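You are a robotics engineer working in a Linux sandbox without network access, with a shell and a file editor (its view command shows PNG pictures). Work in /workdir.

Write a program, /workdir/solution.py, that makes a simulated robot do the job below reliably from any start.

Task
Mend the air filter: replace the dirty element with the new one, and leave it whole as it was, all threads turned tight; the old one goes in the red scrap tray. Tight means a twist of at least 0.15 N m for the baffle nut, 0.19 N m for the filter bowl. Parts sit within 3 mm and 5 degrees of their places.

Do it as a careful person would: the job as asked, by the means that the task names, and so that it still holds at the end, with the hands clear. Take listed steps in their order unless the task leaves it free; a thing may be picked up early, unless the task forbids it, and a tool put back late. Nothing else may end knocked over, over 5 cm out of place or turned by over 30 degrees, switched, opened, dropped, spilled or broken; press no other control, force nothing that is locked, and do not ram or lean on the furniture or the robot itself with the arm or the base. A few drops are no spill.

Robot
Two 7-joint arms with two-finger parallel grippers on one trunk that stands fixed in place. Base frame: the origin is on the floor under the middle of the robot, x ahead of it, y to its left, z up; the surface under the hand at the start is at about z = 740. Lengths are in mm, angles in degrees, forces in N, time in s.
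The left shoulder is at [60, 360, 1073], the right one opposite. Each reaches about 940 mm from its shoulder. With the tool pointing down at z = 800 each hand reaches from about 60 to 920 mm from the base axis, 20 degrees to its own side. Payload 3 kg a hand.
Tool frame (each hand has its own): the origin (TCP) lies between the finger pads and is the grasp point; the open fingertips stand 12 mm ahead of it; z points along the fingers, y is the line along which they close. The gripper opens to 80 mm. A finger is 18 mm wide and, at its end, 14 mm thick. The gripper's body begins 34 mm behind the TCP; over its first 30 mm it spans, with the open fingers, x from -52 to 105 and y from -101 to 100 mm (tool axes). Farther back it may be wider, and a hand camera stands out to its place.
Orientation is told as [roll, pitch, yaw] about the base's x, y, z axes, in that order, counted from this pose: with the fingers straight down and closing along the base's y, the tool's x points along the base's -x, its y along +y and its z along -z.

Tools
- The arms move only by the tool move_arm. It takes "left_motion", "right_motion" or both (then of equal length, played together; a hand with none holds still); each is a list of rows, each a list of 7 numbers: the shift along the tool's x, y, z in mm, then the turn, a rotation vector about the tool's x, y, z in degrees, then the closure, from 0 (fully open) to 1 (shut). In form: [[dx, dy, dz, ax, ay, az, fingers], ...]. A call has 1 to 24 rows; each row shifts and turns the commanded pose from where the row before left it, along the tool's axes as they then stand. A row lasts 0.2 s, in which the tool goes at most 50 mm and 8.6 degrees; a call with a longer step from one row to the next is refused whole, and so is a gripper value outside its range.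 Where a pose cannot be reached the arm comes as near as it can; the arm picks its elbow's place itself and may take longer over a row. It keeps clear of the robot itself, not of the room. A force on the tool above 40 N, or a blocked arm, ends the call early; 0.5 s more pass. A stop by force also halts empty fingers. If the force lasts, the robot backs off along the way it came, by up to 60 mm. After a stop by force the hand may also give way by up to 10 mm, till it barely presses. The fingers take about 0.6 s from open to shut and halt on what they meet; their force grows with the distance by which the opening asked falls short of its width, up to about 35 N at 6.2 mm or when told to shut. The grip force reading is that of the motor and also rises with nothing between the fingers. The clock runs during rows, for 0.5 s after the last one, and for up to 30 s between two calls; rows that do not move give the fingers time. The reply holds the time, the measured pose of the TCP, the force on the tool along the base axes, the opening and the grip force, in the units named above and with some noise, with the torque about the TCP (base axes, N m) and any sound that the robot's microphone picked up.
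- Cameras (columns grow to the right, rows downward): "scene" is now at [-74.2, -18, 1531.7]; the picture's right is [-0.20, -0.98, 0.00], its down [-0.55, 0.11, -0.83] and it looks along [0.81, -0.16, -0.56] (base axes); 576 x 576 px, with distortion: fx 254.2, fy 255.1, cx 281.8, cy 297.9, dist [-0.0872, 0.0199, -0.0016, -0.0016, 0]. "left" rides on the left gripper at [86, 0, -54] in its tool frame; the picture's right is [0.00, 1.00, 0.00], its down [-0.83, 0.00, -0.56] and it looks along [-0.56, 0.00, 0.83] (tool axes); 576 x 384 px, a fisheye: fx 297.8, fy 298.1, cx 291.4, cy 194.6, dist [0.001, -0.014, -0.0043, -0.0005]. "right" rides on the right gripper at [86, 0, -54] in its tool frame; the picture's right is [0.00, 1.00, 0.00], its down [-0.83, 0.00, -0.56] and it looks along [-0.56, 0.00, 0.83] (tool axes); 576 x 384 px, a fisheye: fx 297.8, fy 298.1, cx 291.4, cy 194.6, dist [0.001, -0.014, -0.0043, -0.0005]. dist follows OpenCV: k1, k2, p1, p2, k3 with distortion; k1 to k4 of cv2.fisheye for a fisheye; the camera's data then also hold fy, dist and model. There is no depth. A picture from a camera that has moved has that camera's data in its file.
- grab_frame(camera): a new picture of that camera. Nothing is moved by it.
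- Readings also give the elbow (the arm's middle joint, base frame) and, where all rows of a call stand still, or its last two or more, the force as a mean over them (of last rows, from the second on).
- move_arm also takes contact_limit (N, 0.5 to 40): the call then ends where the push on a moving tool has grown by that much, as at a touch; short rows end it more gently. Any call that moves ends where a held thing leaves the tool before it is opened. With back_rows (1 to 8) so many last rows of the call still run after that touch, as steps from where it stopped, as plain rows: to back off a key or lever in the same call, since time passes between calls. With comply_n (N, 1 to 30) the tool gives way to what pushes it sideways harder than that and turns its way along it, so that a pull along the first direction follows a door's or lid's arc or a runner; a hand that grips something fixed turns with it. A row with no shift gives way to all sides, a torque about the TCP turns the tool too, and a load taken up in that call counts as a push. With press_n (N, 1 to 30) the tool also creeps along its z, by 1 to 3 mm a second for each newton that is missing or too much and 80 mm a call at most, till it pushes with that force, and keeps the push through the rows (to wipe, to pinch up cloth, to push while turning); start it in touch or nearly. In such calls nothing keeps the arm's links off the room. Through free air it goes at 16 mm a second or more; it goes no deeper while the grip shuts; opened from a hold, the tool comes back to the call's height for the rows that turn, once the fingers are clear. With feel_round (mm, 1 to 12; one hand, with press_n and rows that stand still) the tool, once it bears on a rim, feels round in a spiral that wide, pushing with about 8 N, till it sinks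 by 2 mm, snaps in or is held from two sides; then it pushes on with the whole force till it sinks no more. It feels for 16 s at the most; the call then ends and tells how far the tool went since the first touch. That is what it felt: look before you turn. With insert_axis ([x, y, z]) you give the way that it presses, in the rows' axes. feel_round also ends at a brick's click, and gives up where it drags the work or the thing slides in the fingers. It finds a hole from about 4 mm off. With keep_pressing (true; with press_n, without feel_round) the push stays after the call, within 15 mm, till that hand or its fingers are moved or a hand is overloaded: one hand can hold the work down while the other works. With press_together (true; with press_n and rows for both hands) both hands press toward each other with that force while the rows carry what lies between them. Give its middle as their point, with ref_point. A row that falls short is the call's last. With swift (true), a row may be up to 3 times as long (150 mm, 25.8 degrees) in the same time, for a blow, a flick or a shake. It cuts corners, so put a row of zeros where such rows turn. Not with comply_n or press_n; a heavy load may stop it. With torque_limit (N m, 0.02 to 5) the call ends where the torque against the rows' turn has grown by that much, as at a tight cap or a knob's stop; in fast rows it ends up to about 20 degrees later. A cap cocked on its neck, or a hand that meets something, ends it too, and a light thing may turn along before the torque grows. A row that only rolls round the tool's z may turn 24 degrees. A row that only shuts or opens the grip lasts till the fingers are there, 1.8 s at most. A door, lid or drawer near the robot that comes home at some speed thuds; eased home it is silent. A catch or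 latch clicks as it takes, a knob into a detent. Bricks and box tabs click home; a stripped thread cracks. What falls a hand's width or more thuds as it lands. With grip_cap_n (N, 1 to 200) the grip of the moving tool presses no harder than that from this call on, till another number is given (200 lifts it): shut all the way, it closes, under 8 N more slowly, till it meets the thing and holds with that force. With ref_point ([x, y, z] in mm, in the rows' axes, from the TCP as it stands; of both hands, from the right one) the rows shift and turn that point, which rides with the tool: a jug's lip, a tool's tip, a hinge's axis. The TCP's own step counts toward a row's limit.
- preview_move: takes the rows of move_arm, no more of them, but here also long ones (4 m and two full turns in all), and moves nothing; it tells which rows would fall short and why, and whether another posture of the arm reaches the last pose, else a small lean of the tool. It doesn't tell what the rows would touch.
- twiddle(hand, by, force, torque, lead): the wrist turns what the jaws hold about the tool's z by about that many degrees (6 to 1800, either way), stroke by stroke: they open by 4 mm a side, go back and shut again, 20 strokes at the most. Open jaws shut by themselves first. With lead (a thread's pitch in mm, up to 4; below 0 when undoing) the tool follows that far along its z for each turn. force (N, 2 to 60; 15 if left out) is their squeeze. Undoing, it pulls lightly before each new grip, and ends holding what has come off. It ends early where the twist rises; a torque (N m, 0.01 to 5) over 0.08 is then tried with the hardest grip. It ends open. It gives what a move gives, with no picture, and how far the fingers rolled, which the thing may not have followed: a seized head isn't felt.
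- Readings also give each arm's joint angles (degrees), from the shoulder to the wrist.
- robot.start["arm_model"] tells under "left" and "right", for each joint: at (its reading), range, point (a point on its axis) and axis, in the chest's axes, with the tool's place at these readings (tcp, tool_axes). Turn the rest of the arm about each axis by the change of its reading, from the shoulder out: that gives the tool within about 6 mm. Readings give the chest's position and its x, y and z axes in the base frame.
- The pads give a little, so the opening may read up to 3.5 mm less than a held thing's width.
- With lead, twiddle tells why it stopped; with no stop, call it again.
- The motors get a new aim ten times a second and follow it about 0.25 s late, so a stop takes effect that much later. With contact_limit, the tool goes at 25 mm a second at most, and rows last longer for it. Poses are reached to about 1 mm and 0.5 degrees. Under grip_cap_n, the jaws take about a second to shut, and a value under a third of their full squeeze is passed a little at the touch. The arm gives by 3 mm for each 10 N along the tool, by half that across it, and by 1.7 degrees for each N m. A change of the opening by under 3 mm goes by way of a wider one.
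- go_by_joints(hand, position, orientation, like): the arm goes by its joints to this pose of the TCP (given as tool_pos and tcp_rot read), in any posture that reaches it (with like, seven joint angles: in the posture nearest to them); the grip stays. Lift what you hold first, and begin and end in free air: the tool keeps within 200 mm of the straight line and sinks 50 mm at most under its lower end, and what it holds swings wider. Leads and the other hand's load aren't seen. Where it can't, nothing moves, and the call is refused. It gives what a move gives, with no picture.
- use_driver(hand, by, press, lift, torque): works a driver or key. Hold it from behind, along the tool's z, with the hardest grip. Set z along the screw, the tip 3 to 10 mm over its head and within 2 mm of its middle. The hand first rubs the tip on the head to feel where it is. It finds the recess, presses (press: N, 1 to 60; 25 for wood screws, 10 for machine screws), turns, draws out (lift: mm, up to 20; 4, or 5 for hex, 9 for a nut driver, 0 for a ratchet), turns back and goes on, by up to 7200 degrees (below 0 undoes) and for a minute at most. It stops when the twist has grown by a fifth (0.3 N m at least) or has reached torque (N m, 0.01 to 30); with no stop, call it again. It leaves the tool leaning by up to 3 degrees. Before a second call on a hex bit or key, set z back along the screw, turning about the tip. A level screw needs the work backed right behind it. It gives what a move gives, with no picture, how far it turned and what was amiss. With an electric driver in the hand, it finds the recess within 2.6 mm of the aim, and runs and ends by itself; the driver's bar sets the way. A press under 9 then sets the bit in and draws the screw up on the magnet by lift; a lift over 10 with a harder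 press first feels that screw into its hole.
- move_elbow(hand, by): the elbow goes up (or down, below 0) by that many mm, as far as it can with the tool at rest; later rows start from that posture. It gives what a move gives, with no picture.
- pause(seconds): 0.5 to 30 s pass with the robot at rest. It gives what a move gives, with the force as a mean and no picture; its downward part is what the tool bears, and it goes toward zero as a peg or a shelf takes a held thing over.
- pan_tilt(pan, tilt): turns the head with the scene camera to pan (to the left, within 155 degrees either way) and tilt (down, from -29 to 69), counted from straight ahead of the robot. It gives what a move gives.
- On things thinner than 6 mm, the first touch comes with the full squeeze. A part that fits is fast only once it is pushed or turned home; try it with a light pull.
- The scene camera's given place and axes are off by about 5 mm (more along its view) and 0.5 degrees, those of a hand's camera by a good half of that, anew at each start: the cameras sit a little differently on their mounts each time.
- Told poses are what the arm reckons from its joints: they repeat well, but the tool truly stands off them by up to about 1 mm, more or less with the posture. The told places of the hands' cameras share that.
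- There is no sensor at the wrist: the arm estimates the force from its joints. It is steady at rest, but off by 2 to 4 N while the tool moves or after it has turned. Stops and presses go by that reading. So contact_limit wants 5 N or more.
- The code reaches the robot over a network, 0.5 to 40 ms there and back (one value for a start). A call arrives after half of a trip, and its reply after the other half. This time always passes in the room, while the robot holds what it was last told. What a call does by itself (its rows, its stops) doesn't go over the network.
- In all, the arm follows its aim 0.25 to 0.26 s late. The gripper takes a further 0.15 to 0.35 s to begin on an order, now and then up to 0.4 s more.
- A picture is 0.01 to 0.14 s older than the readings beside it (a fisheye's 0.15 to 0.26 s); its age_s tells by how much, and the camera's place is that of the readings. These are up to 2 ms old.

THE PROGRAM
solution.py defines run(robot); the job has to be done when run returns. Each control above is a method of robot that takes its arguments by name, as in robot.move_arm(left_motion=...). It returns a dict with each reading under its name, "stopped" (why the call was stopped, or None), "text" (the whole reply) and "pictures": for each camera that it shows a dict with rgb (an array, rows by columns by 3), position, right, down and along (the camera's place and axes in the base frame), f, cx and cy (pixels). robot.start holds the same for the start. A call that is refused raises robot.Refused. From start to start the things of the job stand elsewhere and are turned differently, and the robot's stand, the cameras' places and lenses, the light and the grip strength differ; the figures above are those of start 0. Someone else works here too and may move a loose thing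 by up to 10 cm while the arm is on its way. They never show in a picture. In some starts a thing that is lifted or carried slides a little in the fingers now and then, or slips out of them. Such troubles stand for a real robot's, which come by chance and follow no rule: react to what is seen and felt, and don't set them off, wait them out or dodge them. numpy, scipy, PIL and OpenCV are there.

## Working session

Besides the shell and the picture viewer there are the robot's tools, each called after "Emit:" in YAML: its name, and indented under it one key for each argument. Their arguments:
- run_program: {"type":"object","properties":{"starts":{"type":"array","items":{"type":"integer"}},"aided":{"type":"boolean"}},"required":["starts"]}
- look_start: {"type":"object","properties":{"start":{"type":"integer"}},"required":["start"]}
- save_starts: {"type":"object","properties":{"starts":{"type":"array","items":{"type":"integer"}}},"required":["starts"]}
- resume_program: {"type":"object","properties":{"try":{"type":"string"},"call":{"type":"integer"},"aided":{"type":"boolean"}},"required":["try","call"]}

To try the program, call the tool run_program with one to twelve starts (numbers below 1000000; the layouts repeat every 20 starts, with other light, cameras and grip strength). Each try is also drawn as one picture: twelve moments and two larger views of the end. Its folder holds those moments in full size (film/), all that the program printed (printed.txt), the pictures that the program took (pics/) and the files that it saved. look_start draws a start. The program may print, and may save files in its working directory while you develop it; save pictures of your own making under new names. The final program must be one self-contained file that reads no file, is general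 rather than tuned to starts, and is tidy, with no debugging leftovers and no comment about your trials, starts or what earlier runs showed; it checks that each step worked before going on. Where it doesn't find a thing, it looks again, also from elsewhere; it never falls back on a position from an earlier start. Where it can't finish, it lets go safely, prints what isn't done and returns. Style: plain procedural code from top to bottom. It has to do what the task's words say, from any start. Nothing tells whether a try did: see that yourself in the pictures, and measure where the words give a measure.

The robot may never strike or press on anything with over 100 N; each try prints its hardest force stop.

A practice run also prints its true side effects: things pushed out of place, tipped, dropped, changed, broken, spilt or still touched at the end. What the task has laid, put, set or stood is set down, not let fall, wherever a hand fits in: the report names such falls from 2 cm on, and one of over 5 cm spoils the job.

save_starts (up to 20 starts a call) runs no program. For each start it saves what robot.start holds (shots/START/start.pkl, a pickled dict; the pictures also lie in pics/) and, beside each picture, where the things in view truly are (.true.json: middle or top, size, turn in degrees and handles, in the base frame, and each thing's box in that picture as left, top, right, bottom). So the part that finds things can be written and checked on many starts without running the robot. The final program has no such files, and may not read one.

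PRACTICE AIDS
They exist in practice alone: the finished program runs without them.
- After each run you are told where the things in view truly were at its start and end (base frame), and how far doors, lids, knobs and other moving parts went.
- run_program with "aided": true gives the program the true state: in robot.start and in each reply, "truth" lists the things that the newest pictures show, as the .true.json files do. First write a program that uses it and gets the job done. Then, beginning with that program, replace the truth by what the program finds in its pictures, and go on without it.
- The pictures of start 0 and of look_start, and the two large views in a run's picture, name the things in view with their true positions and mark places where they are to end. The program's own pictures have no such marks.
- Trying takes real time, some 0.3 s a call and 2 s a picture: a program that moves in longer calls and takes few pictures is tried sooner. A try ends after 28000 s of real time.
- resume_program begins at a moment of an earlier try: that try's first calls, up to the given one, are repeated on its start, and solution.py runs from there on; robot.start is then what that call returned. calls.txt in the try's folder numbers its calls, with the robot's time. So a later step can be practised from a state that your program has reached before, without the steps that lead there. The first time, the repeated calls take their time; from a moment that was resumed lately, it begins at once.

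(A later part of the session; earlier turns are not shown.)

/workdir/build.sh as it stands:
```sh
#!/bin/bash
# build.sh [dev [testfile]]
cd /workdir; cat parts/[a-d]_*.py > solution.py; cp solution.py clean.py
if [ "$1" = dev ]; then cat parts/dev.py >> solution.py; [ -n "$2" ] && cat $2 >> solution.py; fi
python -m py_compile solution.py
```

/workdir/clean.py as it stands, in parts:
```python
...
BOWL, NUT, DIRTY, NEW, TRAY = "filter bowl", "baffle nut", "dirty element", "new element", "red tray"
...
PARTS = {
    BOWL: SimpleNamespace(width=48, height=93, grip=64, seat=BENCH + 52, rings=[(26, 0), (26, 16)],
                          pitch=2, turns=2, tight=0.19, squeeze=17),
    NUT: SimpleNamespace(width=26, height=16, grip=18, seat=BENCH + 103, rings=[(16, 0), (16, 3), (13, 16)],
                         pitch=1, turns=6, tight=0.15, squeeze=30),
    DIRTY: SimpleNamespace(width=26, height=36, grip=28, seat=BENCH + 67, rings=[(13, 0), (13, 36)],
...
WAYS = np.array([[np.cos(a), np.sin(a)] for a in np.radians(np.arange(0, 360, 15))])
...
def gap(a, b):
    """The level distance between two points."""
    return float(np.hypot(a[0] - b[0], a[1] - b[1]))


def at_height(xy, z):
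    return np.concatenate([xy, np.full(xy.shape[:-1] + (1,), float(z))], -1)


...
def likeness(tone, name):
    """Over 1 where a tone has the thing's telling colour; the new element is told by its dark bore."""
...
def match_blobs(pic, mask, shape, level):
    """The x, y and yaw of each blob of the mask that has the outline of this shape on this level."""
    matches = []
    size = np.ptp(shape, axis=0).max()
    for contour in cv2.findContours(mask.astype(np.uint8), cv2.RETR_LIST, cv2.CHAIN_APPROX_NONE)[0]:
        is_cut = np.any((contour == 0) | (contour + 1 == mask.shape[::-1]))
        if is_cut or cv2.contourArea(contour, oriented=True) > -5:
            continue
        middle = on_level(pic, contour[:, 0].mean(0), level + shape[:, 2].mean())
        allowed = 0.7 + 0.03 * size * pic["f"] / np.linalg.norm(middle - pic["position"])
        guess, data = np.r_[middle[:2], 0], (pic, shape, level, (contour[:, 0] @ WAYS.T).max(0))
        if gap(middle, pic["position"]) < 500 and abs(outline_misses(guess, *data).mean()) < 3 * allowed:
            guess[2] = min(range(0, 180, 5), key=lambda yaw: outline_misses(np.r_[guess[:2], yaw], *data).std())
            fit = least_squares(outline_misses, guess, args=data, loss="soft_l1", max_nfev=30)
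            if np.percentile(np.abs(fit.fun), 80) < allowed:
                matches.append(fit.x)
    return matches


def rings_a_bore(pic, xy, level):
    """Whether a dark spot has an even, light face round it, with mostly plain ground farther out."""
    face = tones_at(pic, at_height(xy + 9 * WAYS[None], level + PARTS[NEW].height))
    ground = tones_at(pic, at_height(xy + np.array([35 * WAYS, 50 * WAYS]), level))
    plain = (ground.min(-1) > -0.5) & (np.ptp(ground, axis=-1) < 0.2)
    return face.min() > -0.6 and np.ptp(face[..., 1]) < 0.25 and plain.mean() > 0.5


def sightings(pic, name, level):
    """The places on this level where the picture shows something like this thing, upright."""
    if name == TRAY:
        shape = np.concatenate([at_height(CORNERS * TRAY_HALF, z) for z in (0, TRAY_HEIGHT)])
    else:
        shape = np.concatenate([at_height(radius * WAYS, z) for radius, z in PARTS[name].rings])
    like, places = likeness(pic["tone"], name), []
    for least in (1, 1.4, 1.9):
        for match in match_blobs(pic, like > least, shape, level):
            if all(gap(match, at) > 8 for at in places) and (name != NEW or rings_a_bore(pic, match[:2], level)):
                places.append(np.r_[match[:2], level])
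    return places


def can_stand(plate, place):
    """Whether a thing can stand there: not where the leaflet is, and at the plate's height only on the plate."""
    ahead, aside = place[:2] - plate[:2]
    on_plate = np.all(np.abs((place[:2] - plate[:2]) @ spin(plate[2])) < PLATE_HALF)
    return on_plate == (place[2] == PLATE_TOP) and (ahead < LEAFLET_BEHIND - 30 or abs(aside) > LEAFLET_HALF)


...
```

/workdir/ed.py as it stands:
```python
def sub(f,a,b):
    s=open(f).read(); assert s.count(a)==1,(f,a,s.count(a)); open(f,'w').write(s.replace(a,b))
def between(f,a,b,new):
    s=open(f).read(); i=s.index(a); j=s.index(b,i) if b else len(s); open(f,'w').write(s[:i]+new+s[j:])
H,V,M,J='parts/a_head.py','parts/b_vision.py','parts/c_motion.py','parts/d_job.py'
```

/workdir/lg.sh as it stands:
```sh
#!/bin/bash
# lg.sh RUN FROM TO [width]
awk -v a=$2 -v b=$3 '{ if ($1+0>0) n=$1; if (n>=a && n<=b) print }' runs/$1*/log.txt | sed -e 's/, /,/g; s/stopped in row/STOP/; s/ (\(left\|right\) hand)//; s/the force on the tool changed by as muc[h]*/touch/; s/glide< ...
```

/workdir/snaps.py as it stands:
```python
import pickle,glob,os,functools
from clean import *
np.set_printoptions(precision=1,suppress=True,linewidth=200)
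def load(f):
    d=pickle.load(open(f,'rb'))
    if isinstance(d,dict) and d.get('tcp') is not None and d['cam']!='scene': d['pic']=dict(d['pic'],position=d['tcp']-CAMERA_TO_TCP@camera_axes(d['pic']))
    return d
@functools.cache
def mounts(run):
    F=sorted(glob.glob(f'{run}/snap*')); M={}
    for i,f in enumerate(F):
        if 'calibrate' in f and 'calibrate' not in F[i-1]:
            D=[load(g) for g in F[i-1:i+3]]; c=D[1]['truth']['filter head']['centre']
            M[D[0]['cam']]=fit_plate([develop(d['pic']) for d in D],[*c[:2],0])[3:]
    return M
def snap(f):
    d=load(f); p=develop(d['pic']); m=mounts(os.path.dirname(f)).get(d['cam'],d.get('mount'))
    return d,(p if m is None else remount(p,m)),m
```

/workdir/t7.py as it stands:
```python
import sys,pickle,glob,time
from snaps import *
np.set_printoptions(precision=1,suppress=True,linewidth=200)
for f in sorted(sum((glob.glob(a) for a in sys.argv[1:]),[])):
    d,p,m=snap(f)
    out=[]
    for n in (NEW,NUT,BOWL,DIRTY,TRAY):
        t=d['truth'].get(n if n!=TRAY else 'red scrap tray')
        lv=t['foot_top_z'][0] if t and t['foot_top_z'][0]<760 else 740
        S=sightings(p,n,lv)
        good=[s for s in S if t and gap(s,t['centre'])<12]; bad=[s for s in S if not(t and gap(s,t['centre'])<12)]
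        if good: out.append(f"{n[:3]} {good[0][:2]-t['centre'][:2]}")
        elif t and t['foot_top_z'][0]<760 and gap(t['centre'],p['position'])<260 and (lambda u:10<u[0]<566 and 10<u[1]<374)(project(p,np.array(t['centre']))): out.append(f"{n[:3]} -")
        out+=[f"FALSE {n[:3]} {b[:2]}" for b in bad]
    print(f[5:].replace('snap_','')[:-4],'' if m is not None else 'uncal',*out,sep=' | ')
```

```bash
cd /workdir; n=$(grep -m1 start_thread runs/017_start20/log.txt | cut -d' ' -f1); ./lg.sh 017_start20 $((n-4)) $((n+36)) 180 | grep -v -E "fing<regrip.* w 40";  n=$(grep -m1 start_thread runs/017_start17/log.txt | cut -d' ' -f1); ./lg.sh 017_start17 $((n-4)) $((n+30)) 180 | grep -v -E "fing<regrip.* w 40"
```

```text
194 274.8 l lift [486.0,55.5,893.0] [0.0,0.0,0.1] F [0.5,1.2,-0.7] Tz 0.11 w 25.3 j7 39.3 ('baf',488,56,883,63,0) (648,-43,-90) 
195 276.3 l travel<hover [649.0,-44.6,893.0] [0.0,0.0,0.1] F [-0.4,0.0,-1.0] Tz 0.1 w 25.3 j7 39.6 ('baf',651,-44,883,63,0) (648,-43,-90) 
197 pic look<hover<pif [648.9 -43.2  -0.1] [486.  55. 740.]
198 278.1 l roll_to<start_thread<screw_on [648.7,-44.2,892.8] [0.0,0.0,-4.9] F [0.5,0.6,-1.1] Tz 0.12 w 25.3 j7 34.9 ('baf',651,-44,883,58,0) (648,-43,-90) 
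199 279.4 l feel_down<seek_seat [649.1,-43.7,874.6] [0.0,-0.1,-4.9] F [-0.5,0.0,1.2] Tz 0.11 w 25.3 j7 35.0 ('baf',651,-44,864,58,0) (648,-43,-90) 
200 280.9 l feel_down<seek_seat [649.3,-43.5,868.9] [0.0,0.0,-4.9] F [0.9,0.0,0.6] Tz -0.11 w 25.3 j7 35.0 ('baf',651,-43,859,58,0) (648,-43,-90) ['STOP 5: touch']
201 286.7 l seek_seat<start_thread<screw_on [646.5,-43.2,867.2] [-0.1,-0.1,-4.9] F [0.4,0.7,-0.7] Tz -0.22 w 25.3 j7 35.1 ('baf',648,-43,857,58,0) (648,-43,-90) ['the left tool wen
202 287.7 l feel_down<seek_seat [646.5,-43.2,867.2] [-0.1,-0.1,-4.9] F [0.4,-0.1,-0.4] Tz -0.03 w 25.3 j7 35.1 ('baf',648,-43,857,58,0) (648,-43,-90) ['STOP 3: touch']
203 290.0 l turn_part<start_thread<screw_on [650.0,-42.3,867.0] [0.1,0.2,-154.8] F [7.0,-2.2,-2.2] Tz -0.52 w 25.3 j7 -103.3 ('baf',648,-43,857,-92,0) (648,-43,-90) 
204 291.7 l comes_free<start_thread<screw_on [650.0,-42.3,867.0] [0.1,0.1,-154.8] F [6.5,-1.1,-3.0] Tz 0.02 w 25.3 j7 -103.3 ('baf',648,-43,857,-92,0) (648,-43,-90) ['STOP 4: touch
206 295.5 l regrip<screw_on<pif [645.9,-44.4,867.6] [0.2,-0.1,44.1] F [-0.1,1.3,0.5] Tz 0.8 w 40.4 j7 79.1 ('baf',648,-43,857,-92,0) (648,-43,-90) 
207 297.7 l fing<regrip<screw_on [646.4,-44.9,867.7] [0.1,-0.1,43.7] F [3.2,-0.5,1.1] Tz 0.75 w 25.5 j7 78.7 ('baf',648,-43,857,-92,0) (648,-43,-90) 
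208 301.0 l turn_part<screw_on<pif [648.7,-44.7,867.7] [-0.4,0.2,138.4] F [10.6,-3.4,0.7] Tz 0.08 w 25.5 j7 -165.6 ('baf',647,-43,856,3,1) (648,-43,-90) 
209 302.9 l fing<regrip<screw_on [650.1,-44.7,867.2] [-0.3,0.2,138.4] F [1.0,0.4,0.9] Tz 0.03 w 39.4 j7 -165.8 ('baf',648,-43,856,3,0) (648,-43,-90) 
210 306.2 l regrip<screw_on<pif [644.8,-43.2,865.0] [0.2,0.5,39.2] F [1.2,-0.3,2.7] Tz 0.68 w 39.4 j7 73.5 ('baf',648,-43,856,3,0) (648,-43,-90) 
211 308.4 l fing<regrip<screw_on [646.0,-45.1,865.3] [-0.1,0.4,39.0] F [3.8,-4.8,1.7] Tz 0.7 w 25.3 j7 73.4 ('baf',648,-43,856,1,0) (648,-43,-90) 
   MOVED new element [648.0,-43.0,825.0] [645.0,-44.0,825.0]
   MOVED filter head [648.0,-43.0,795.0] [645.0,-44.0,796.0]
212 311.7 l turn_part<screw_on<pif [646.7,-46.1,865.3] [0.2,0.1,134.3] F [9.3,-8.2,0.4] Tz -0.07 w 25.3 j7 -170.0 ('baf',645,-44,855,99,1) (645,-44,-92) 
214 316.7 l regrip<screw_on<pif [646.7,-40.0,864.4] [0.4,0.2,39.6] F [1.3,0.2,2.6] Tz 0.77 w 40.4 j7 73.4 ('baf',646,-44,855,104,0) (646,-44,-92) 
215 319.0 l fing<regrip<screw_on [647.8,-42.5,864.4] [0.2,0.0,39.6] F [8.0,-6.3,2.1] Tz 0.87 w 25.5 j7 73.5 ('baf',646,-44,855,102,0) (646,-44,-92) 
216 322.3 l turn_part<screw_on<pif [642.3,-42.2,864.0] [0.2,-0.5,134.1] F [-7.9,-0.7,3.9] Tz 0.11 w 25.5 j7 -170.3 ('baf',644,-44,854,-163,0) (644,-44,-93) 
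218 326.9 l regrip<screw_on<pif [653.1,-41.2,862.9] [0.1,0.0,40.3] F [1.2,1.0,1.9] Tz 0.67 w 40.5 j7 73.4 ('baf',644,-44,855,-23,0) (644,-44,-93) 
219 328.8 l fing<regrip<screw_on [651.3,-38.0,863.2] [0.2,-0.1,39.5] F [-4.4,8.4,4.9] Tz 0.55 w 25.3 j7 72.7 ('baf',644,-44,855,-26,0) (644,-44,-93) 
   MOVED new element [644.0,-44.0,825.0] [664.0,-41.0,826.0]
   MOVED filter head [644.0,-44.0,795.0] [664.0,-39.0,796.0]
220 332.1 l turn_part<screw_on<pif [656.9,-33.8,863.5] [-0.7,-0.1,135.6] F [2.0,15.0,4.7] Tz 0.2 w 25.3 j7 -170.1 ('baf',663,-40,855,70,1) (664,-39,-103) 
   MOVED new element [664.0,-40.0,825.0] [658.0,-44.0,825.0]
   MOVED baffle nut [664.0,-39.0,854.0] [658.0,-44.0,855.0]
   MOVED filter head [664.0,-39.0,795.0] [658.0,-44.0,795.0]
222 337.3 l regrip<screw_on<pif [645.3,-51.4,863.2] [-0.2,0.4,40.1] F [0.3,0.6,2.6] Tz 0.59 w 40.4 j7 73.7 ('baf',658,-44,855,-14,0) (658,-44,-102) 
223 340.2 l fing<regrip<screw_on [641.0,-58.0,863.4] [-0.2,0.5,39.8] F [-11.1,-9.2,7.8] Tz 0.63 w 0.0 j7 74.0 ('baf',658,-44,855,-49,0) (658,-44,-102) 
   MOVED new element [658.0,-44.0,825.0] [664.0,-45.0,828.0]
   MOVED filter head [658.0,-44.0,795.0] [662.0,-44.0,799.0]
224 343.7 l turn_part<screw_on<pif [640.0,-56.0,867.0] [0.2,0.2,134.7] F [-12.1,-0.4,11.6] Tz 0.13 w 0.0 j7 -169.0 ('baf',666,-45,858,133,4) (662,-44,-102) 
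   MOVED new element [664.0,-45.0,828.0] [671.0,-33.0,825.0]
   MOVED filter head [662.0,-44.0,799.0] [671.0,-33.0,795.0]
225 346.0 l fing<regrip<screw_on [634.4,-62.5,864.5] [0.8,0.0,134.4] F [-3.6,-3.9,0.0] Tz -0.02 w 39.1 j7 -168.9 ('baf',671,-33,855,157,0) (671,-33,-99) 
   MOVED new element [671.0,-33.0,825.0] [694.0,-3.0,825.0]
   MOVED baffle nut [671.0,-33.0,855.0] [694.0,-4.0,855.0]
   MOVED filter head [671.0,-33.0,795.0] [694.0,-4.0,795.0]
226 349.1 l regrip<screw_on<pif [659.7,-32.8,860.1] [-0.2,-0.4,39.2] F [0.9,1.9,2.0] Tz 0.69 w 40.0 j7 71.7 ('baf',694,-4,855,-15,0) (694,-4,-100) 
227 352.4 l fing<regrip<screw_on [659.7,-33.0,860.2] [-0.2,-0.4,38.7] F [1.0,1.6,1.6] Tz 0.81 w 0.0 j7 71.2 ('baf',694,-4,855,-15,0) (694,-4,-100) 
228 355.8 l turn_part<screw_on<pif [659.5,-33.0,859.1] [-0.5,0.2,133.9] F [1.3,0.3,0.0] Tz 0.02 w 0.0 j7 -171.8 ('baf',694,-4,855,-15,0) (694,-4,-100) 
229 357.1 l fing<regrip<screw_on [657.1,-35.7,859.2] [-0.3,0.2,133.7] F [-4.3,-4.4,-0.1] Tz 0.09 w 39.1 j7 -171.7 ('baf',695,-3,855,-13,0) (695,-3,-100) 
230 360.1 l regrip<screw_on<pif [651.6,-41.0,861.6] [0.1,-0.3,41.0] F [1.4,1.0,0.2] Tz 0.72 w 40.0 j7 74.3 ('baf',695,-3,855,-14,0) (695,-3,-100) 
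231 362.1 l fing<regrip<screw_on [651.6,-40.7,861.6] [0.1,-0.4,40.5] F [1.6,0.8,0.4] Tz 0.79 w 0.0 j7 73.8 ('baf',695,-3,855,-14,0) (695,-3,-100) 
232 365.4 l turn_part<screw_on<pif [651.7,-40.1,860.7] [-0.3,0.0,135.6] F [1.4,0.1,0.3] Tz -0.01 w 0.0 j7 -169.4 ('baf',695,-3,855,-14,0) (695,-3,-100) 
234 369.7 l regrip<screw_on<pif [648.7,-44.1,861.1] [0.0,0.3,40.3] F [0.1,-1.7,2.1] Tz 0.75 w 40.0 j7 73.5 ('baf',695,-3,855,-14,0) (695,-3,-100) 
167 252.0 l lift [510.9,108.4,893.1] [0.1,0.0,0.1] F [1.8,2.2,-1.0] Tz -0.12 w 25.2 j7 32.5 ('baf',514,109,883,64,0) (653,10,-90) 
168 253.7 l travel<hover [652.2,9.3,892.8] [0.1,-0.1,0.0] F [0.0,1.0,-1.0] Tz -0.14 w 25.2 j7 35.8 ('baf',655,10,883,64,0) (653,10,-90) 
170 pic look<hover<pif [652.8   9.7  -0.2] [510.7 108.7 740. ]
171 255.5 l roll_to<start_thread<screw_on [652.2,9.2,892.9] [0.1,0.0,-0.8] F [0.2,1.5,-1.4] Tz -0.15 w 25.2 j7 35.0 ('baf',655,10,883,63,0) (653,10,-90) 
172 256.8 l feel_down<seek_seat [653.2,9.2,874.3] [0.1,0.0,-0.8] F [0.3,0.7,0.3] Tz 0.03 w 25.2 j7 35.1 ('baf',656,10,864,63,0) (653,10,-90) 
173 258.4 l feel_down<seek_seat [653.2,9.3,869.2] [0.1,0.0,-0.8] F [0.7,0.2,-0.4] Tz -0.16 w 25.2 j7 35.2 ('baf',656,10,859,63,0) (653,10,-90) ['STOP 5: touch']
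174 264.6 l seek_seat<start_thread<screw_on [650.4,9.7,866.8] [-0.2,-0.8,-1.0] F [1.9,-0.6,1.0] Tz -0.13 w 25.2 j7 35.2 ('baf',653,10,857,62,0) (653,10,-90) ['the left tool went si
175 265.8 l feel_down<seek_seat [650.4,9.7,866.8] [-0.2,-0.6,-1.0] F [0.7,-0.7,0.2] Tz 0.03 w 25.2 j7 35.1 ('baf',653,10,857,62,0) (653,10,-90) ['STOP 3: touch']
176 268.1 l turn_part<start_thread<screw_on [653.7,10.7,866.7] [0.4,0.4,-150.8] F [3.8,1.1,-3.4] Tz 0.04 w 25.2 j7 -102.2 ('baf',652,10,857,-88,0) (653,10,-90) 
177 269.8 l comes_free<start_thread<screw_on [653.0,10.6,867.1] [0.5,0.4,-150.8] F [7.3,-2.9,-0.7] Tz -0.13 w 25.2 j7 -102.1 ('baf',651,10,857,-88,1) (652,10,-90) ['STOP 4: touch']
179 273.8 l regrip<screw_on<pif [650.6,9.8,866.4] [0.0,0.2,46.6] F [4.5,-4.0,4.2] Tz 0.08 w 40.3 j7 77.2 ('baf',653,10,857,-88,0) (653,10,-90) 
180 275.2 l fing<regrip<screw_on [651.5,8.3,866.7] [-0.2,0.2,46.2] F [8.1,-6.9,4.5] Tz 0.07 w 25.5 j7 76.9 ('baf',653,10,857,-88,0) (653,10,-90) 
181 278.5 l turn_part<screw_on<pif [653.2,8.6,866.3] [-0.2,0.5,141.0] F [9.2,-4.1,0.2] Tz -0.07 w 25.5 j7 -165.4 ('baf',652,10,856,7,0) (652,10,-90) 
182 280.3 l fing<regrip<screw_on [653.9,8.3,865.9] [-0.1,0.5,140.5] F [0.6,-1.3,0.1] Tz -0.2 w 39.5 j7 -165.9 ('baf',653,10,856,6,0) (653,10,-90) 
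183 283.4 l regrip<screw_on<pif [648.9,11.1,865.5] [0.6,0.4,42.8] F [4.8,-3.4,3.7] Tz 0.04 w 39.5 j7 73.2 ('baf',653,10,856,6,0) (653,10,-90) 
184 284.7 l fing<regrip<screw_on [651.1,8.6,865.8] [0.2,0.3,42.0] F [12.4,-9.6,5.0] Tz 0.1 w 25.2 j7 72.6 ('baf',652,10,856,6,0) (653,10,-90) 
   MOVED new element [653.0,10.0,825.0] [649.0,8.0,825.0]
   MOVED filter head [653.0,10.0,796.0] [649.0,8.0,796.0]
185 288.1 l turn_part<screw_on<pif [650.1,6.7,865.0] [0.2,-0.2,137.1] F [8.6,-10.6,-0.3] Tz -0.23 w 25.2 j7 -169.4 ('baf',649,8,855,102,0) (649,8,-93) 
187 292.5 l regrip<screw_on<pif [652.3,14.9,864.4] [0.2,0.5,42.1] F [5.3,-2.7,3.6] Tz 0.17 w 40.3 j7 71.7 ('baf',649,8,855,115,0) (649,8,-93) 
188 293.9 l fing<regrip<screw_on [653.6,11.7,864.9] [0.1,0.1,41.5] F [9.8,-8.7,3.0] Tz 0.15 w 25.2 j7 71.5 ('baf',649,8,855,116,0) (649,8,-93) 
   MOVED new element [649.0,8.0,825.0] [656.0,16.0,825.0]
   MOVED filter head [649.0,8.0,796.0] [656.0,16.0,796.0]
189 297.2 l turn_part<screw_on<pif [652.1,19.6,863.4] [-0.1,-0.8,136.9] F [-5.8,13.9,3.8] Tz 0.1 w 25.5 j7 -170.6 ('baf',656,16,855,-146,0) (656,16,-103) 
191 301.8 l regrip<screw_on<pif [652.5,3.6,864.4] [-0.6,0.2,42.5] F [4.7,-4.4,5.1] Tz 0.11 w 40.3 j7 72.4 ('baf',656,16,855,137,0) (656,16,-103) 
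   MOVED new element [656.0,16.0,825.0] [659.0,15.0,826.0]
192 303.5 l fing<regrip<screw_on [651.0,7.6,864.4] [0.0,0.2,42.5] F [-2.2,5.2,7.3] Tz 0.24 w 25.5 j7 72.3 ('baf',659,15,856,142,1) (658,16,-103) 
   MOVED new element [659.0,15.0,826.0] [641.0,4.0,826.0]
   MOVED filter head [658.0,16.0,797.0] [640.0,4.0,797.0]
193 306.9 l turn_part<screw_on<pif [648.0,-2.2,864.0] [0.8,0.6,136.9] F [-7.5,-10.2,2.9] Tz -0.07 w 25.2 j7 -169.6 ('baf',640,5,856,-123,1) (640,4,-123) 
   MOVED new element [640.0,3.0,825.0] [673.0,-32.0,825.0]
   MOVED baffle nut [639.0,3.0,855.0] [674.0,-32.0,855.0]
   MOVED filter head [639.0,3.0,795.0] [674.0,-32.0,795.0]
195 312.0 l regrip<screw_on<pif [658.8,17.2,865.3] [0.0,-0.4,41.4] F [4.3,-3.8,3.7] Tz 0.06 w 40.3 j7 70.7 ('baf',674,-32,855,-59,0) (674,-32,-84) 
196 313.7 l fing<regrip<screw_on [658.9,17.8,864.5] [0.1,-0.4,41.1] F [4.0,-3.6,4.2] Tz 0.06 w 0.0 j7 70.4 ('baf',674,-32,855,-59,0) (674,-32,-84) 
197 317.0 l turn_part<screw_on<pif [658.5,18.6,862.5] [-0.3,0.0,136.0] F [0.1,-1.9,0.9] Tz -0.05 w 0.0 j7 -171.7 ('baf',674,-32,855,-59,0) (674,-32,-84) 
199 321.3 l regrip<screw_on<pif [652.8,10.9,863.1] [-0.2,0.0,43.8] F [5.3,-2.0,4.8] Tz 0.15 w 39.8 j7 73.2 ('baf',674,-32,854,97,0) (674,-32,-84) 
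200 323.0 l fing<regrip<screw_on [653.3,9.2,863.4] [0.0,0.3,43.0] F [4.9,-5.0,4.8] Tz 0.17 w 0.0 j7 72.4 ('baf',674,-32,854,97,0) (674,-32,-84) 
201 326.3 l turn_part<screw_on<pif [652.6,9.7,861.8] [0.1,-0.4,137.8] F [0.8,-0.7,0.2] Tz -0.2 w 0.0 j7 -169.6 ('baf',674,-32,854,97,0) (674,-32,-84) 
```

```bash
cd /workdir && python t7.py 'runs/017*/snap*grip_on*' | cut -c1-170 | sed 's/FALSE new \[[^]]*\]//g'; for s in 17 20; do python t11.py 017_start$s | grep -v age; grep -E "pic look<(grip_on|hover)" runs/017_start$s/log.txt | cut -c1-120; done; python crop.py nut runs/017*/snap*grip_on_bench_baf* runs/016*/snap_151*
```

```text
017_start17/140_grip_on_bench_new |  | new [-0.7 -0.7]
017_start17/143_grip_on_bench_new |  | new [-0.5 -0.6]
017_start17/159_grip_on_bench_baf |  |  | baf [-1.  -0.9] | fil [-1.  -1.5] | dir [ 0.  -5.3] | red [-1.2 -2.7]
017_start17/162_grip_on_bench_baf |  | baf [-2.3 -1.2] | fil [-0.9 -2.1]
017_start20/137_grip_on_bench_new |  | new [-1.7 -0.5] |  | fil [-1.1 -0.3]
017_start20/140_grip_on_bench_new |  | new -
017_start20/167_grip_on_bench_new |  | new [ 0.  -0.6] | FALSE baf [902.6 133.4]
017_start20/170_grip_on_bench_new |  | new [ 0.7 -0.8]
017_start20/186_grip_on_bench_baf |  |  | baf [-1.3 -1. ] | fil [-1.4 -0.6] | dir [-2.6 -1.2] | red [-1.2 -3.2]
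017_start20/189_grip_on_bench_baf |  | baf [-2.1 -1.9] | fil [-0.9 -1.7]
right [652.34  11.    -0.06  -0.28   0.23   2.13   0.16   0.04   0.07] [653.0, 10.0, 795.0]
left [652.63   9.68  -0.14   1.6   -2.52  -1.57   0.37   0.03   0.05] [653.0, 10.0, 795.0]
32 pic look<hover_over_filter<grip_in_filter [652.3  11.   -0.1] [652.  10. 792.]
59 pic look<hover_over_filter<grip_in_filter [652.5  10.8   0. ] [652.  10. 843.]
105 pic look<hover_over_filter<grip_in_filter [652.6  10.9   0.1] [652.  10. 807.]
140 pic look<grip_on_bench [652.6   9.7  -0.1] [666.3 254.7 745. ]
143 pic look<grip_on_bench [652.6   9.7  -0.1] [666.3 254.7 745. ]
151 pic look<hover_over_filter<put_in_filter [652.6   9.7  -0.1] [665.5 256.4 745. ]
159 pic look<grip_on_bench [652.8   9.7  -0.2] [512.6 110.9 740. ]
162 pic look<grip_on_bench [652.8   9.7  -0.2] [512.6 110.9 740. ]
170 pic look<hover_over_filter<put_in_filter [652.8   9.7  -0.2] [510.7 108.7 740. ]
right [652.41 -40.88  -0.04   1.46  -2.89  -2.64   0.59  -0.07  -0.02] [653.0, -40.0, 795.0]
left [648.43 -43.06  -0.16   0.8   -1.1    4.66   0.04  -0.15  -0.12] [648.0, -43.0, 795.0]
32 pic look<hover_over_filter<grip_in_filter [652.4 -40.9  -0. ] [652. -46. 792.]
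55 pic look<hover_over_filter<grip_in_filter [652.1 -41.1   0. ] [652.1 -41.1 792. ]
69 pic look<hover_over_filter<grip_in_filter [652.1 -40.8   0. ] [652. -46. 843.]
72 pic look<hover_over_filter<grip_in_filter [648.  -43.4   0.1] [652. -46. 843.]
118 pic look<hover_over_filter<grip_in_filter [648.  -43.4   0. ] [652. -46. 807.]
137 pic look<grip_on_bench [647.5 -43.7   0.2] [621.2 134.9 740. ]
140 pic look<grip_on_bench [647.5 -43.7   0.2] [621.2 134.9 740. ]
167 pic look<grip_on_bench [648.4 -43.1  -0.1] [666.8 167.9 740. ]
170 pic look<grip_on_bench [648.4 -43.1  -0.1] [666.8 167.9 740. ]
178 pic look<hover_over_filter<put_in_filter [648.4 -43.1  -0.1] [667.6 168.2 740. ]
186 pic look<grip_on_bench [648.9 -43.2  -0.1] [488.   56.6 740. ]
189 pic look<grip_on_bench [648.9 -43.2  -0.1] [488.   56.6 740. ]
197 pic look<hover_over_filter<put_in_filter [648.9 -43.2  -0.1] [486.  55. 740.]
```

View /workdir/pics/nut.png

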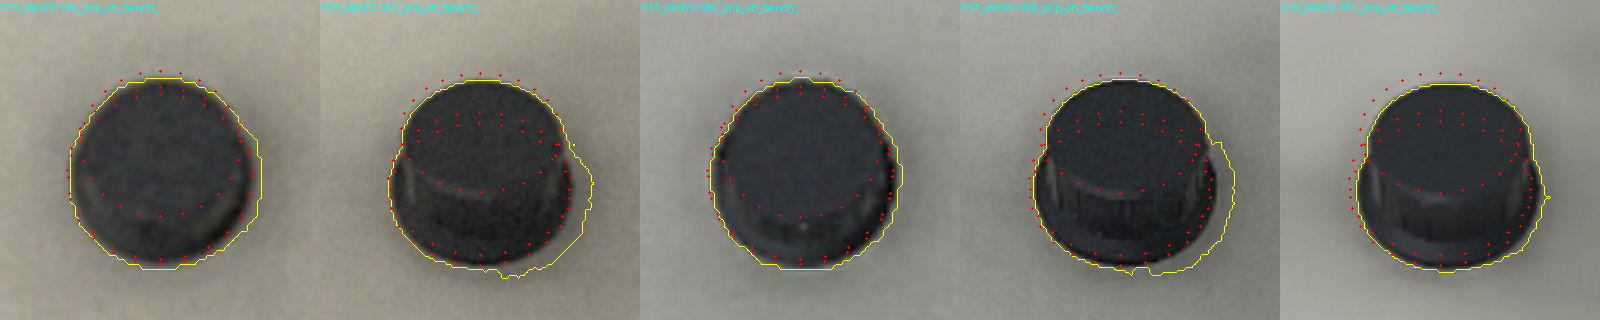

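```bash
cd /workdir && ./lg.sh 017_start20 36 62 170 | grep -v -E "travel"; ./lg.sh 017_start20 136 142 170; ./lg.sh 017_start20 179 183 170;  ./lg.sh 017_start17 152 155 170
```

```text
36 37.9 r feel_down<gif [652.7,-41.6,856.2] [-0.3,0.3,-63.8] F [-0.4,0.1,-0.9] Tz -0.05 w 80.0 j7 90.0 ('fil',653,-40,839,-90,0) (653,-40,-90) 
37 39.6 r fing<gif [653.2,-41.5,856.2] [-0.6,0.0,-63.9] F [-0.6,0.5,0.2] Tz -0.05 w 47.4 j7 90.2 ('fil',653,-40,839,-90,0) (653,-40,-90) 
38 42.7 r turn_part<unscrew<gif [651.6,-40.6,857.7] [-0.3,-0.1,-173.8] F [-1.6,2.8,4.6] Tz -0.21 w 47.4 j7 -137.4 ('fil',653,-40,840,160,0) (653,-40,-90) 
39 43.8 r fing<regrip<unscrew [652.5,-41.7,856.7] [0.2,-0.2,-173.8] F [0.1,1.9,1.5] Tz -0.15 w 62.4 j7 -137.3 ('fil',653,-40,840,160,0) (653,-40,-90) 
40 46.5 r regrip<unscrew<gif [652.6,-41.0,858.1] [-0.1,0.2,-46.4] F [0.4,-0.2,0.1] Tz -0.13 w 62.4 j7 74.1 ('fil',653,-40,840,160,0) (653,-40,-90) 
41 48.1 r fing<regrip<unscrew [652.6,-40.6,858.1] [-0.1,0.2,-46.0] F [1.3,3.0,0.0] Tz -0.21 w 47.4 j7 73.7 ('fil',653,-40,840,160,0) (653,-40,-90) 
42 51.2 r turn_part<unscrew<gif [652.6,-40.5,859.9] [0.0,0.0,-155.9] F [2.4,4.4,4.3] Tz -0.18 w 47.4 j7 -153.5 ('fil',653,-40,841,50,0) (653,-40,-90) 
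43 52.3 r fing<regrip<unscrew [652.3,-41.5,858.7] [0.0,0.0,-155.9] F [1.0,2.1,2.0] Tz -0.26 w 62.4 j7 -153.5 ('fil',653,-40,841,50,0) (653,-40,-90) 
44 55.2 r regrip<unscrew<gif [652.3,-41.2,858.9] [-0.3,0.2,-45.0] F [0.0,0.9,-0.9] Tz -0.23 w 62.4 j7 73.3 ('fil',653,-40,841,50,0) (653,-40,-90) 
45 56.8 r fing<regrip<unscrew [652.6,-40.1,859.3] [-0.2,0.2,-44.6] F [0.3,1.0,-0.3] Tz -0.14 w 47.4 j7 73.0 ('fil',653,-40,841,50,0) (653,-40,-90) 
46 59.1 r turn_part<unscrew<gif [652.8,-40.5,860.3] [0.0,0.2,105.6] F [3.5,1.5,2.5] Tz -0.23 w 47.4 j7 -63.3 ('fil',653,-40,842,-160,0) (653,-40,-90) 
47 60.8 r unscrew<gif [652.2,-40.3,861.4] [0.0,0.0,-154.5] F [2.0,1.6,1.3] Tz -0.09 w 47.4 j7 -154.4 ('fil',652,-40,844,-60,0) (653,-40,-90) 
48 62.1 r comes_free<unscrew<gif [651.9,-41.0,867.7] [0.0,-0.2,-154.7] F [-0.7,0.4,-0.5] Tz -0.31 w 47.4 j7 -154.6 ('fil',652,-40,850,-60,0) (653,-40,-90) 
49 64.3 r lift [652.4,-40.6,939.3] [0.0,0.0,-154.6] F [0.5,0.5,0.1] Tz -0.15 w 0.0 j7 -157.0 ('fil',653,-40,843,-54,0) (653,-40,-90) ['STOP 5: the held thing left the too
50 65.6 r fing<let_go [652.4,-40.6,939.4] [0.0,0.0,-154.6] F [0.6,0.6,0.2] Tz -0.24 w 74.2 j7 -157.0 ('fil',653,-40,843,-54,0) (653,-40,-90) 
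51 66.3 r let_go [652.2,-40.1,915.2] [0.0,0.0,-154.6] F [0.0,0.4,0.7] Tz -0.18 w 74.2 j7 -156.2 ('fil',653,-40,843,-54,0) (653,-40,-90) 
55 pic look<hover<gif [652.1 -41.1   0. ] [652.1 -41.1 792. ]
56 71.1 r gif [652.0,-40.9,906.4] [-0.3,-0.3,0.0] F [-1.1,-1.4,-0.7] Tz -0.06 w 78.3 j7 33.4 ('fil',653,-40,843,-54,0) (653,-40,-90) 
57 73.0 r feel_down<gif [651.6,-40.7,875.0] [0.3,0.2,0.0] F [0.3,0.9,-0.9] Tz -0.01 w 78.3 j7 33.2 ('fil',653,-40,843,-54,0) (653,-40,-90) 
58 74.7 r feel_down<gif [652.6,-40.5,859.6] [-0.4,-0.2,0.1] F [-0.7,-1.0,0.0] Tz 0.04 w 78.3 j7 34.0 ('fil',653,-40,843,-54,0) (653,-40,-90) 
59 76.4 r fing<gif [652.6,-40.3,859.8] [-0.3,-0.3,0.1] F [-0.4,0.2,0.5] Tz 0.05 w 47.2 j7 34.0 ('fil',653,-40,843,-54,0) (653,-40,-90) 
   MOVED baffle nut [653.0,-40.0,851.0] [649.0,-43.0,851.0]
   MOVED dirty element [653.0,-40.0,825.0] [649.0,-43.0,825.0]
   MOVED filter head [653.0,-40.0,795.0] [649.0,-43.0,795.0]
60 78.1 r lift [652.6,-40.4,939.4] [0.2,0.3,0.1] F [0.1,-0.4,-2.0] Tz -0.06 w 47.2 j7 32.3 ('fil',653,-40,922,-54,1) (649,-43,-90) 
62 80.5 r set_down<put_on_bench [513.0,-100.3,848.8] [-0.1,-0.1,0.1] F [0.6,-0.9,-0.2] Tz 0.13 w 47.2 j7 35.0 ('fil',513,-100,832,-54,1) (649,-43,-90) 
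137 pic look<gob [647.5 -43.7   0.2] [621.2 134.9 740. ]
   MOVED new element [623.0,138.0,758.0] [667.0,169.0,758.0]
138 202.8 r gob [621.6,135.2,820.7] [-0.1,-0.1,0.2] F [0.7,0.7,1.3] Tz 0.08 w 56.5 j7 48.0 ('new',667,169,758,-91,0) (648,-43,-90) 
140 pic look<gob [647.5 -43.7   0.2] [621.2 134.9 740. ]
141 207.4 r fing<let_go [621.4,135.0,820.9] [-0.1,-0.1,0.2] F [1.3,1.5,0.7] Tz -0.05 w 52.5 j7 48.0 ('new',667,169,758,-91,0) (648,-43,-90) 
142 208.7 r let_go [621.2,134.7,914.6] [0.1,0.2,0.1] F [0.4,0.1,1.6] Tz 0.29 w 52.5 j7 47.6 ('new',667,169,758,-91,0) (648,-43,-90) 
179 253.7 l feel_down<seek_seat [649.5,-42.7,867.4] [0.1,-0.3,0.2] F [-1.8,0.7,1.0] Tz 0.24 w 25.5 j7 40.3 ('new',649,-42,857,-90,1) (648,-43,-90) ['STOP 10: touch']
180 258.4 l seek_seat<pif [648.9,-42.7,835.3] [0.1,0.2,0.2] F [-1.4,0.8,0.2] Tz 0.08 w 25.5 j7 40.3 ('new',649,-43,825,-90,0) (648,-43,-90) ['the left tool went since the
181 259.5 l feel_down<seek_seat [649.2,-43.1,835.4] [0.1,0.2,0.2] F [0.5,0.3,0.1] Tz 0.02 w 25.5 j7 40.3 ('new',649,-43,825,-90,0) (648,-43,-90) ['STOP 3: touch']
182 260.6 l fing<let_go<pif [649.2,-43.0,835.3] [0.1,0.2,0.2] F [0.4,0.1,-0.1] Tz 0.03 w 52.5 j7 40.3 ('new',649,-43,825,-90,0) (648,-43,-90) 
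183 261.9 l let_go<pif [648.8,-42.5,914.1] [0.1,-0.3,0.2] F [0.5,-0.1,-0.1] Tz 0.14 w 52.5 j7 39.6 ('new',649,-43,825,-90,0) (648,-43,-90) 
152 228.1 l feel_down<seek_seat [653.9,10.0,866.5] [-0.1,-0.1,0.0] F [-0.6,0.7,-0.6] Tz -0.28 w 25.5 j7 36.2 ('new',655,11,857,-88,0) (653,10,-90) ['STOP 10: touch']
153 234.6 l seek_seat<pif [652.5,9.6,834.5] [-0.2,-0.5,0.0] F [-1.5,-1.0,-0.2] Tz -0.17 w 25.5 j7 36.7 ('new',654,10,825,-88,0) (653,10,-90) ['the left tool went since th
154 235.7 l feel_down<seek_seat [652.8,9.4,834.5] [-0.2,-0.4,0.1] F [0.2,0.2,0.0] Tz -0.09 w 25.5 j7 36.7 ('new',654,10,825,-88,0) (653,10,-90) ['STOP 3: touch']
155 236.9 l fing<let_go<pif [652.8,9.4,834.5] [-0.2,-0.4,0.1] F [0.2,-0.2,0.0] Tz -0.11 w 52.5 j7 36.7 ('new',654,10,825,-88,0) (653,10,-90) 
```

```bash
cd /workdir && python - <<'E'
from ed import *
sub(V,'"""The x, y and yaw of each blob of the mask that has the outline of this shape on this level."""','"""The x, y, yaw and misfit of each blob of the mask that has the outline of this shape on this level."""')
sub(V,"matches.append(fit.x)","matches.append(np.r_[fit.x, fit.cost])")
between(V,"    like, places = likeness","def can_stand",'''    like, places = likeness(pic["tone"], name), []
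    matches = [match for least in (1, 1.4, 1.9) for match in match_blobs(pic, like > least, shape, level)]
    for match in sorted(matches, key=lambda match: match[3]):
        if all(gap(match, at) > 8 for at in places) and (name != NEW or rings_a_bore(pic, match[:2], level)):
            places.append(np.r_[match[:2], level])
    return places


''')
E
./build.sh dev; cat > t16.py <<'E'
from snaps import *
import time
S=[(f,*snap(f)) for f in sorted(glob.glob('runs/01[4-7]*/snap*grip_on_bench*'))]
for rings in ([(16,0),(16,3),(13,16)],[(16,0),(16,2),(12.5,16)],[(16,0),(16,2),(13,15),(12,16)]):
  PARTS[NUT].rings=rings; print(rings)
  for f,d,p,m in S:
    t=d['truth'].get(NUT)
    if d['name']==NUT and t:
        shape = np.concatenate([at_height(radius * WAYS, z) for radius, z in rings]); like=likeness(p['tone'],NUT); t0=time.time()
        print(' ',f[5:25],*[np.r_[x[:2]-t['centre'][:2],x[3]] for least in (1,1.4,1.9) for x in match_blobs(p,like>least,shape,740) if gap(x,t['centre'])<9],round(time.time()-t0,2))
E
python t16.py
```

```text
[(16, 0), (16, 3), (13, 16)]
  014_start9/snap_182_ [-0.2 -0.   1.3] [-0.2  0.   0.8] [-0.2 -0.   1.1] 0.1
  014_start9/snap_185_ 0.12
  016_start20/snap_148 [-1.7 -2.   1.2] [-1.7 -2.   1.1] [-1.8 -1.9  1.6] 0.12
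  016_start20/snap_151 [-2.  -1.8  8.1] [-1.9 -1.5  3.7] [-1.8 -1.5  2.5] 0.18
  017_start17/snap_159 [-1.  -0.9  3.5] [-0.8 -0.6  1.8] [-0.9 -0.5  1.4] 0.17
  017_start17/snap_162 [-2.3 -1.2 21. ] [-1.4 -0.5  3.9] [-1.3 -0.5  2.1] 0.08
  017_start20/snap_186 [-1.3 -1.   1.1] [-1.2 -0.9  1. ] [-1.1 -0.9  1.2] 0.13
  017_start20/snap_189 [-2.1 -1.9 22.3] [-1.2 -1.1  3.9] [-1.1 -1.   2.1] 0.16
[(16, 0), (16, 2), (12.5, 16)]
  014_start9/snap_182_ [ 0.1 -0.1  0.9] [0.2 0.  0.9] [0.1 0.  0.9] 0.11
  014_start9/snap_185_ 0.11
  016_start20/snap_148 [-1.4 -2.   1. ] [-1.5 -2.   0.8] [-1.5 -1.9  1.2] 0.11
  016_start20/snap_151 [-1.8 -1.8  7.7] [-1.5 -1.6  3.7] [-1.5 -1.5  2.4] 0.15
  017_start17/snap_159 [-0.7 -0.9  3. ] [-0.5 -0.6  1.5] [-0.6 -0.6  1.1] 0.16
  017_start17/snap_162 [-2.  -1.2 24. ] [-1.1 -0.6  3.5] [-1.  -0.6  1.8] 0.09
  017_start20/snap_186 [-1.  -0.9  0.8] [-0.9 -0.9  1.1] [-0.9 -0.9  0.8] 0.14
  017_start20/snap_189 [-1.8 -1.9 26.5] [-0.9 -1.1  4.1] [-0.8 -1.1  2.5] 0.15
[(16, 0), (16, 2), (13, 15), (12, 16)]
  014_start9/snap_182_ [-0.1 -0.1  1. ] [0.1 0.  0.7] [ 0.  -0.   0.8] 0.15
  014_start9/snap_185_ 0.13
  016_start20/snap_148 [-1.5 -2.   1. ] [-1.6 -2.   0.8] [-1.5 -1.9  1.3] 0.13
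  016_start20/snap_151 [-1.6 -1.8  5.5] [-1.4 -1.6  1.8] [-1.4 -1.5  0.9] 0.18
  017_start17/snap_159 [-0.8 -0.9  2.9] [-0.6 -0.6  1.4] [-0.7 -0.5  1.1] 0.18
  017_start17/snap_162 [-1.8 -1.2 24.8] [-0.9 -0.5  2.3] [-0.9 -0.5  1. ] 0.09
  017_start20/snap_186 [-1.  -0.9  0.9] [-1.  -0.9  0.8] [-1.  -0.9  0.9] 0.15
  017_start20/snap_189 [-0.7 -1.2  2. ] [-0.7 -1.   0.7] 0.17
```

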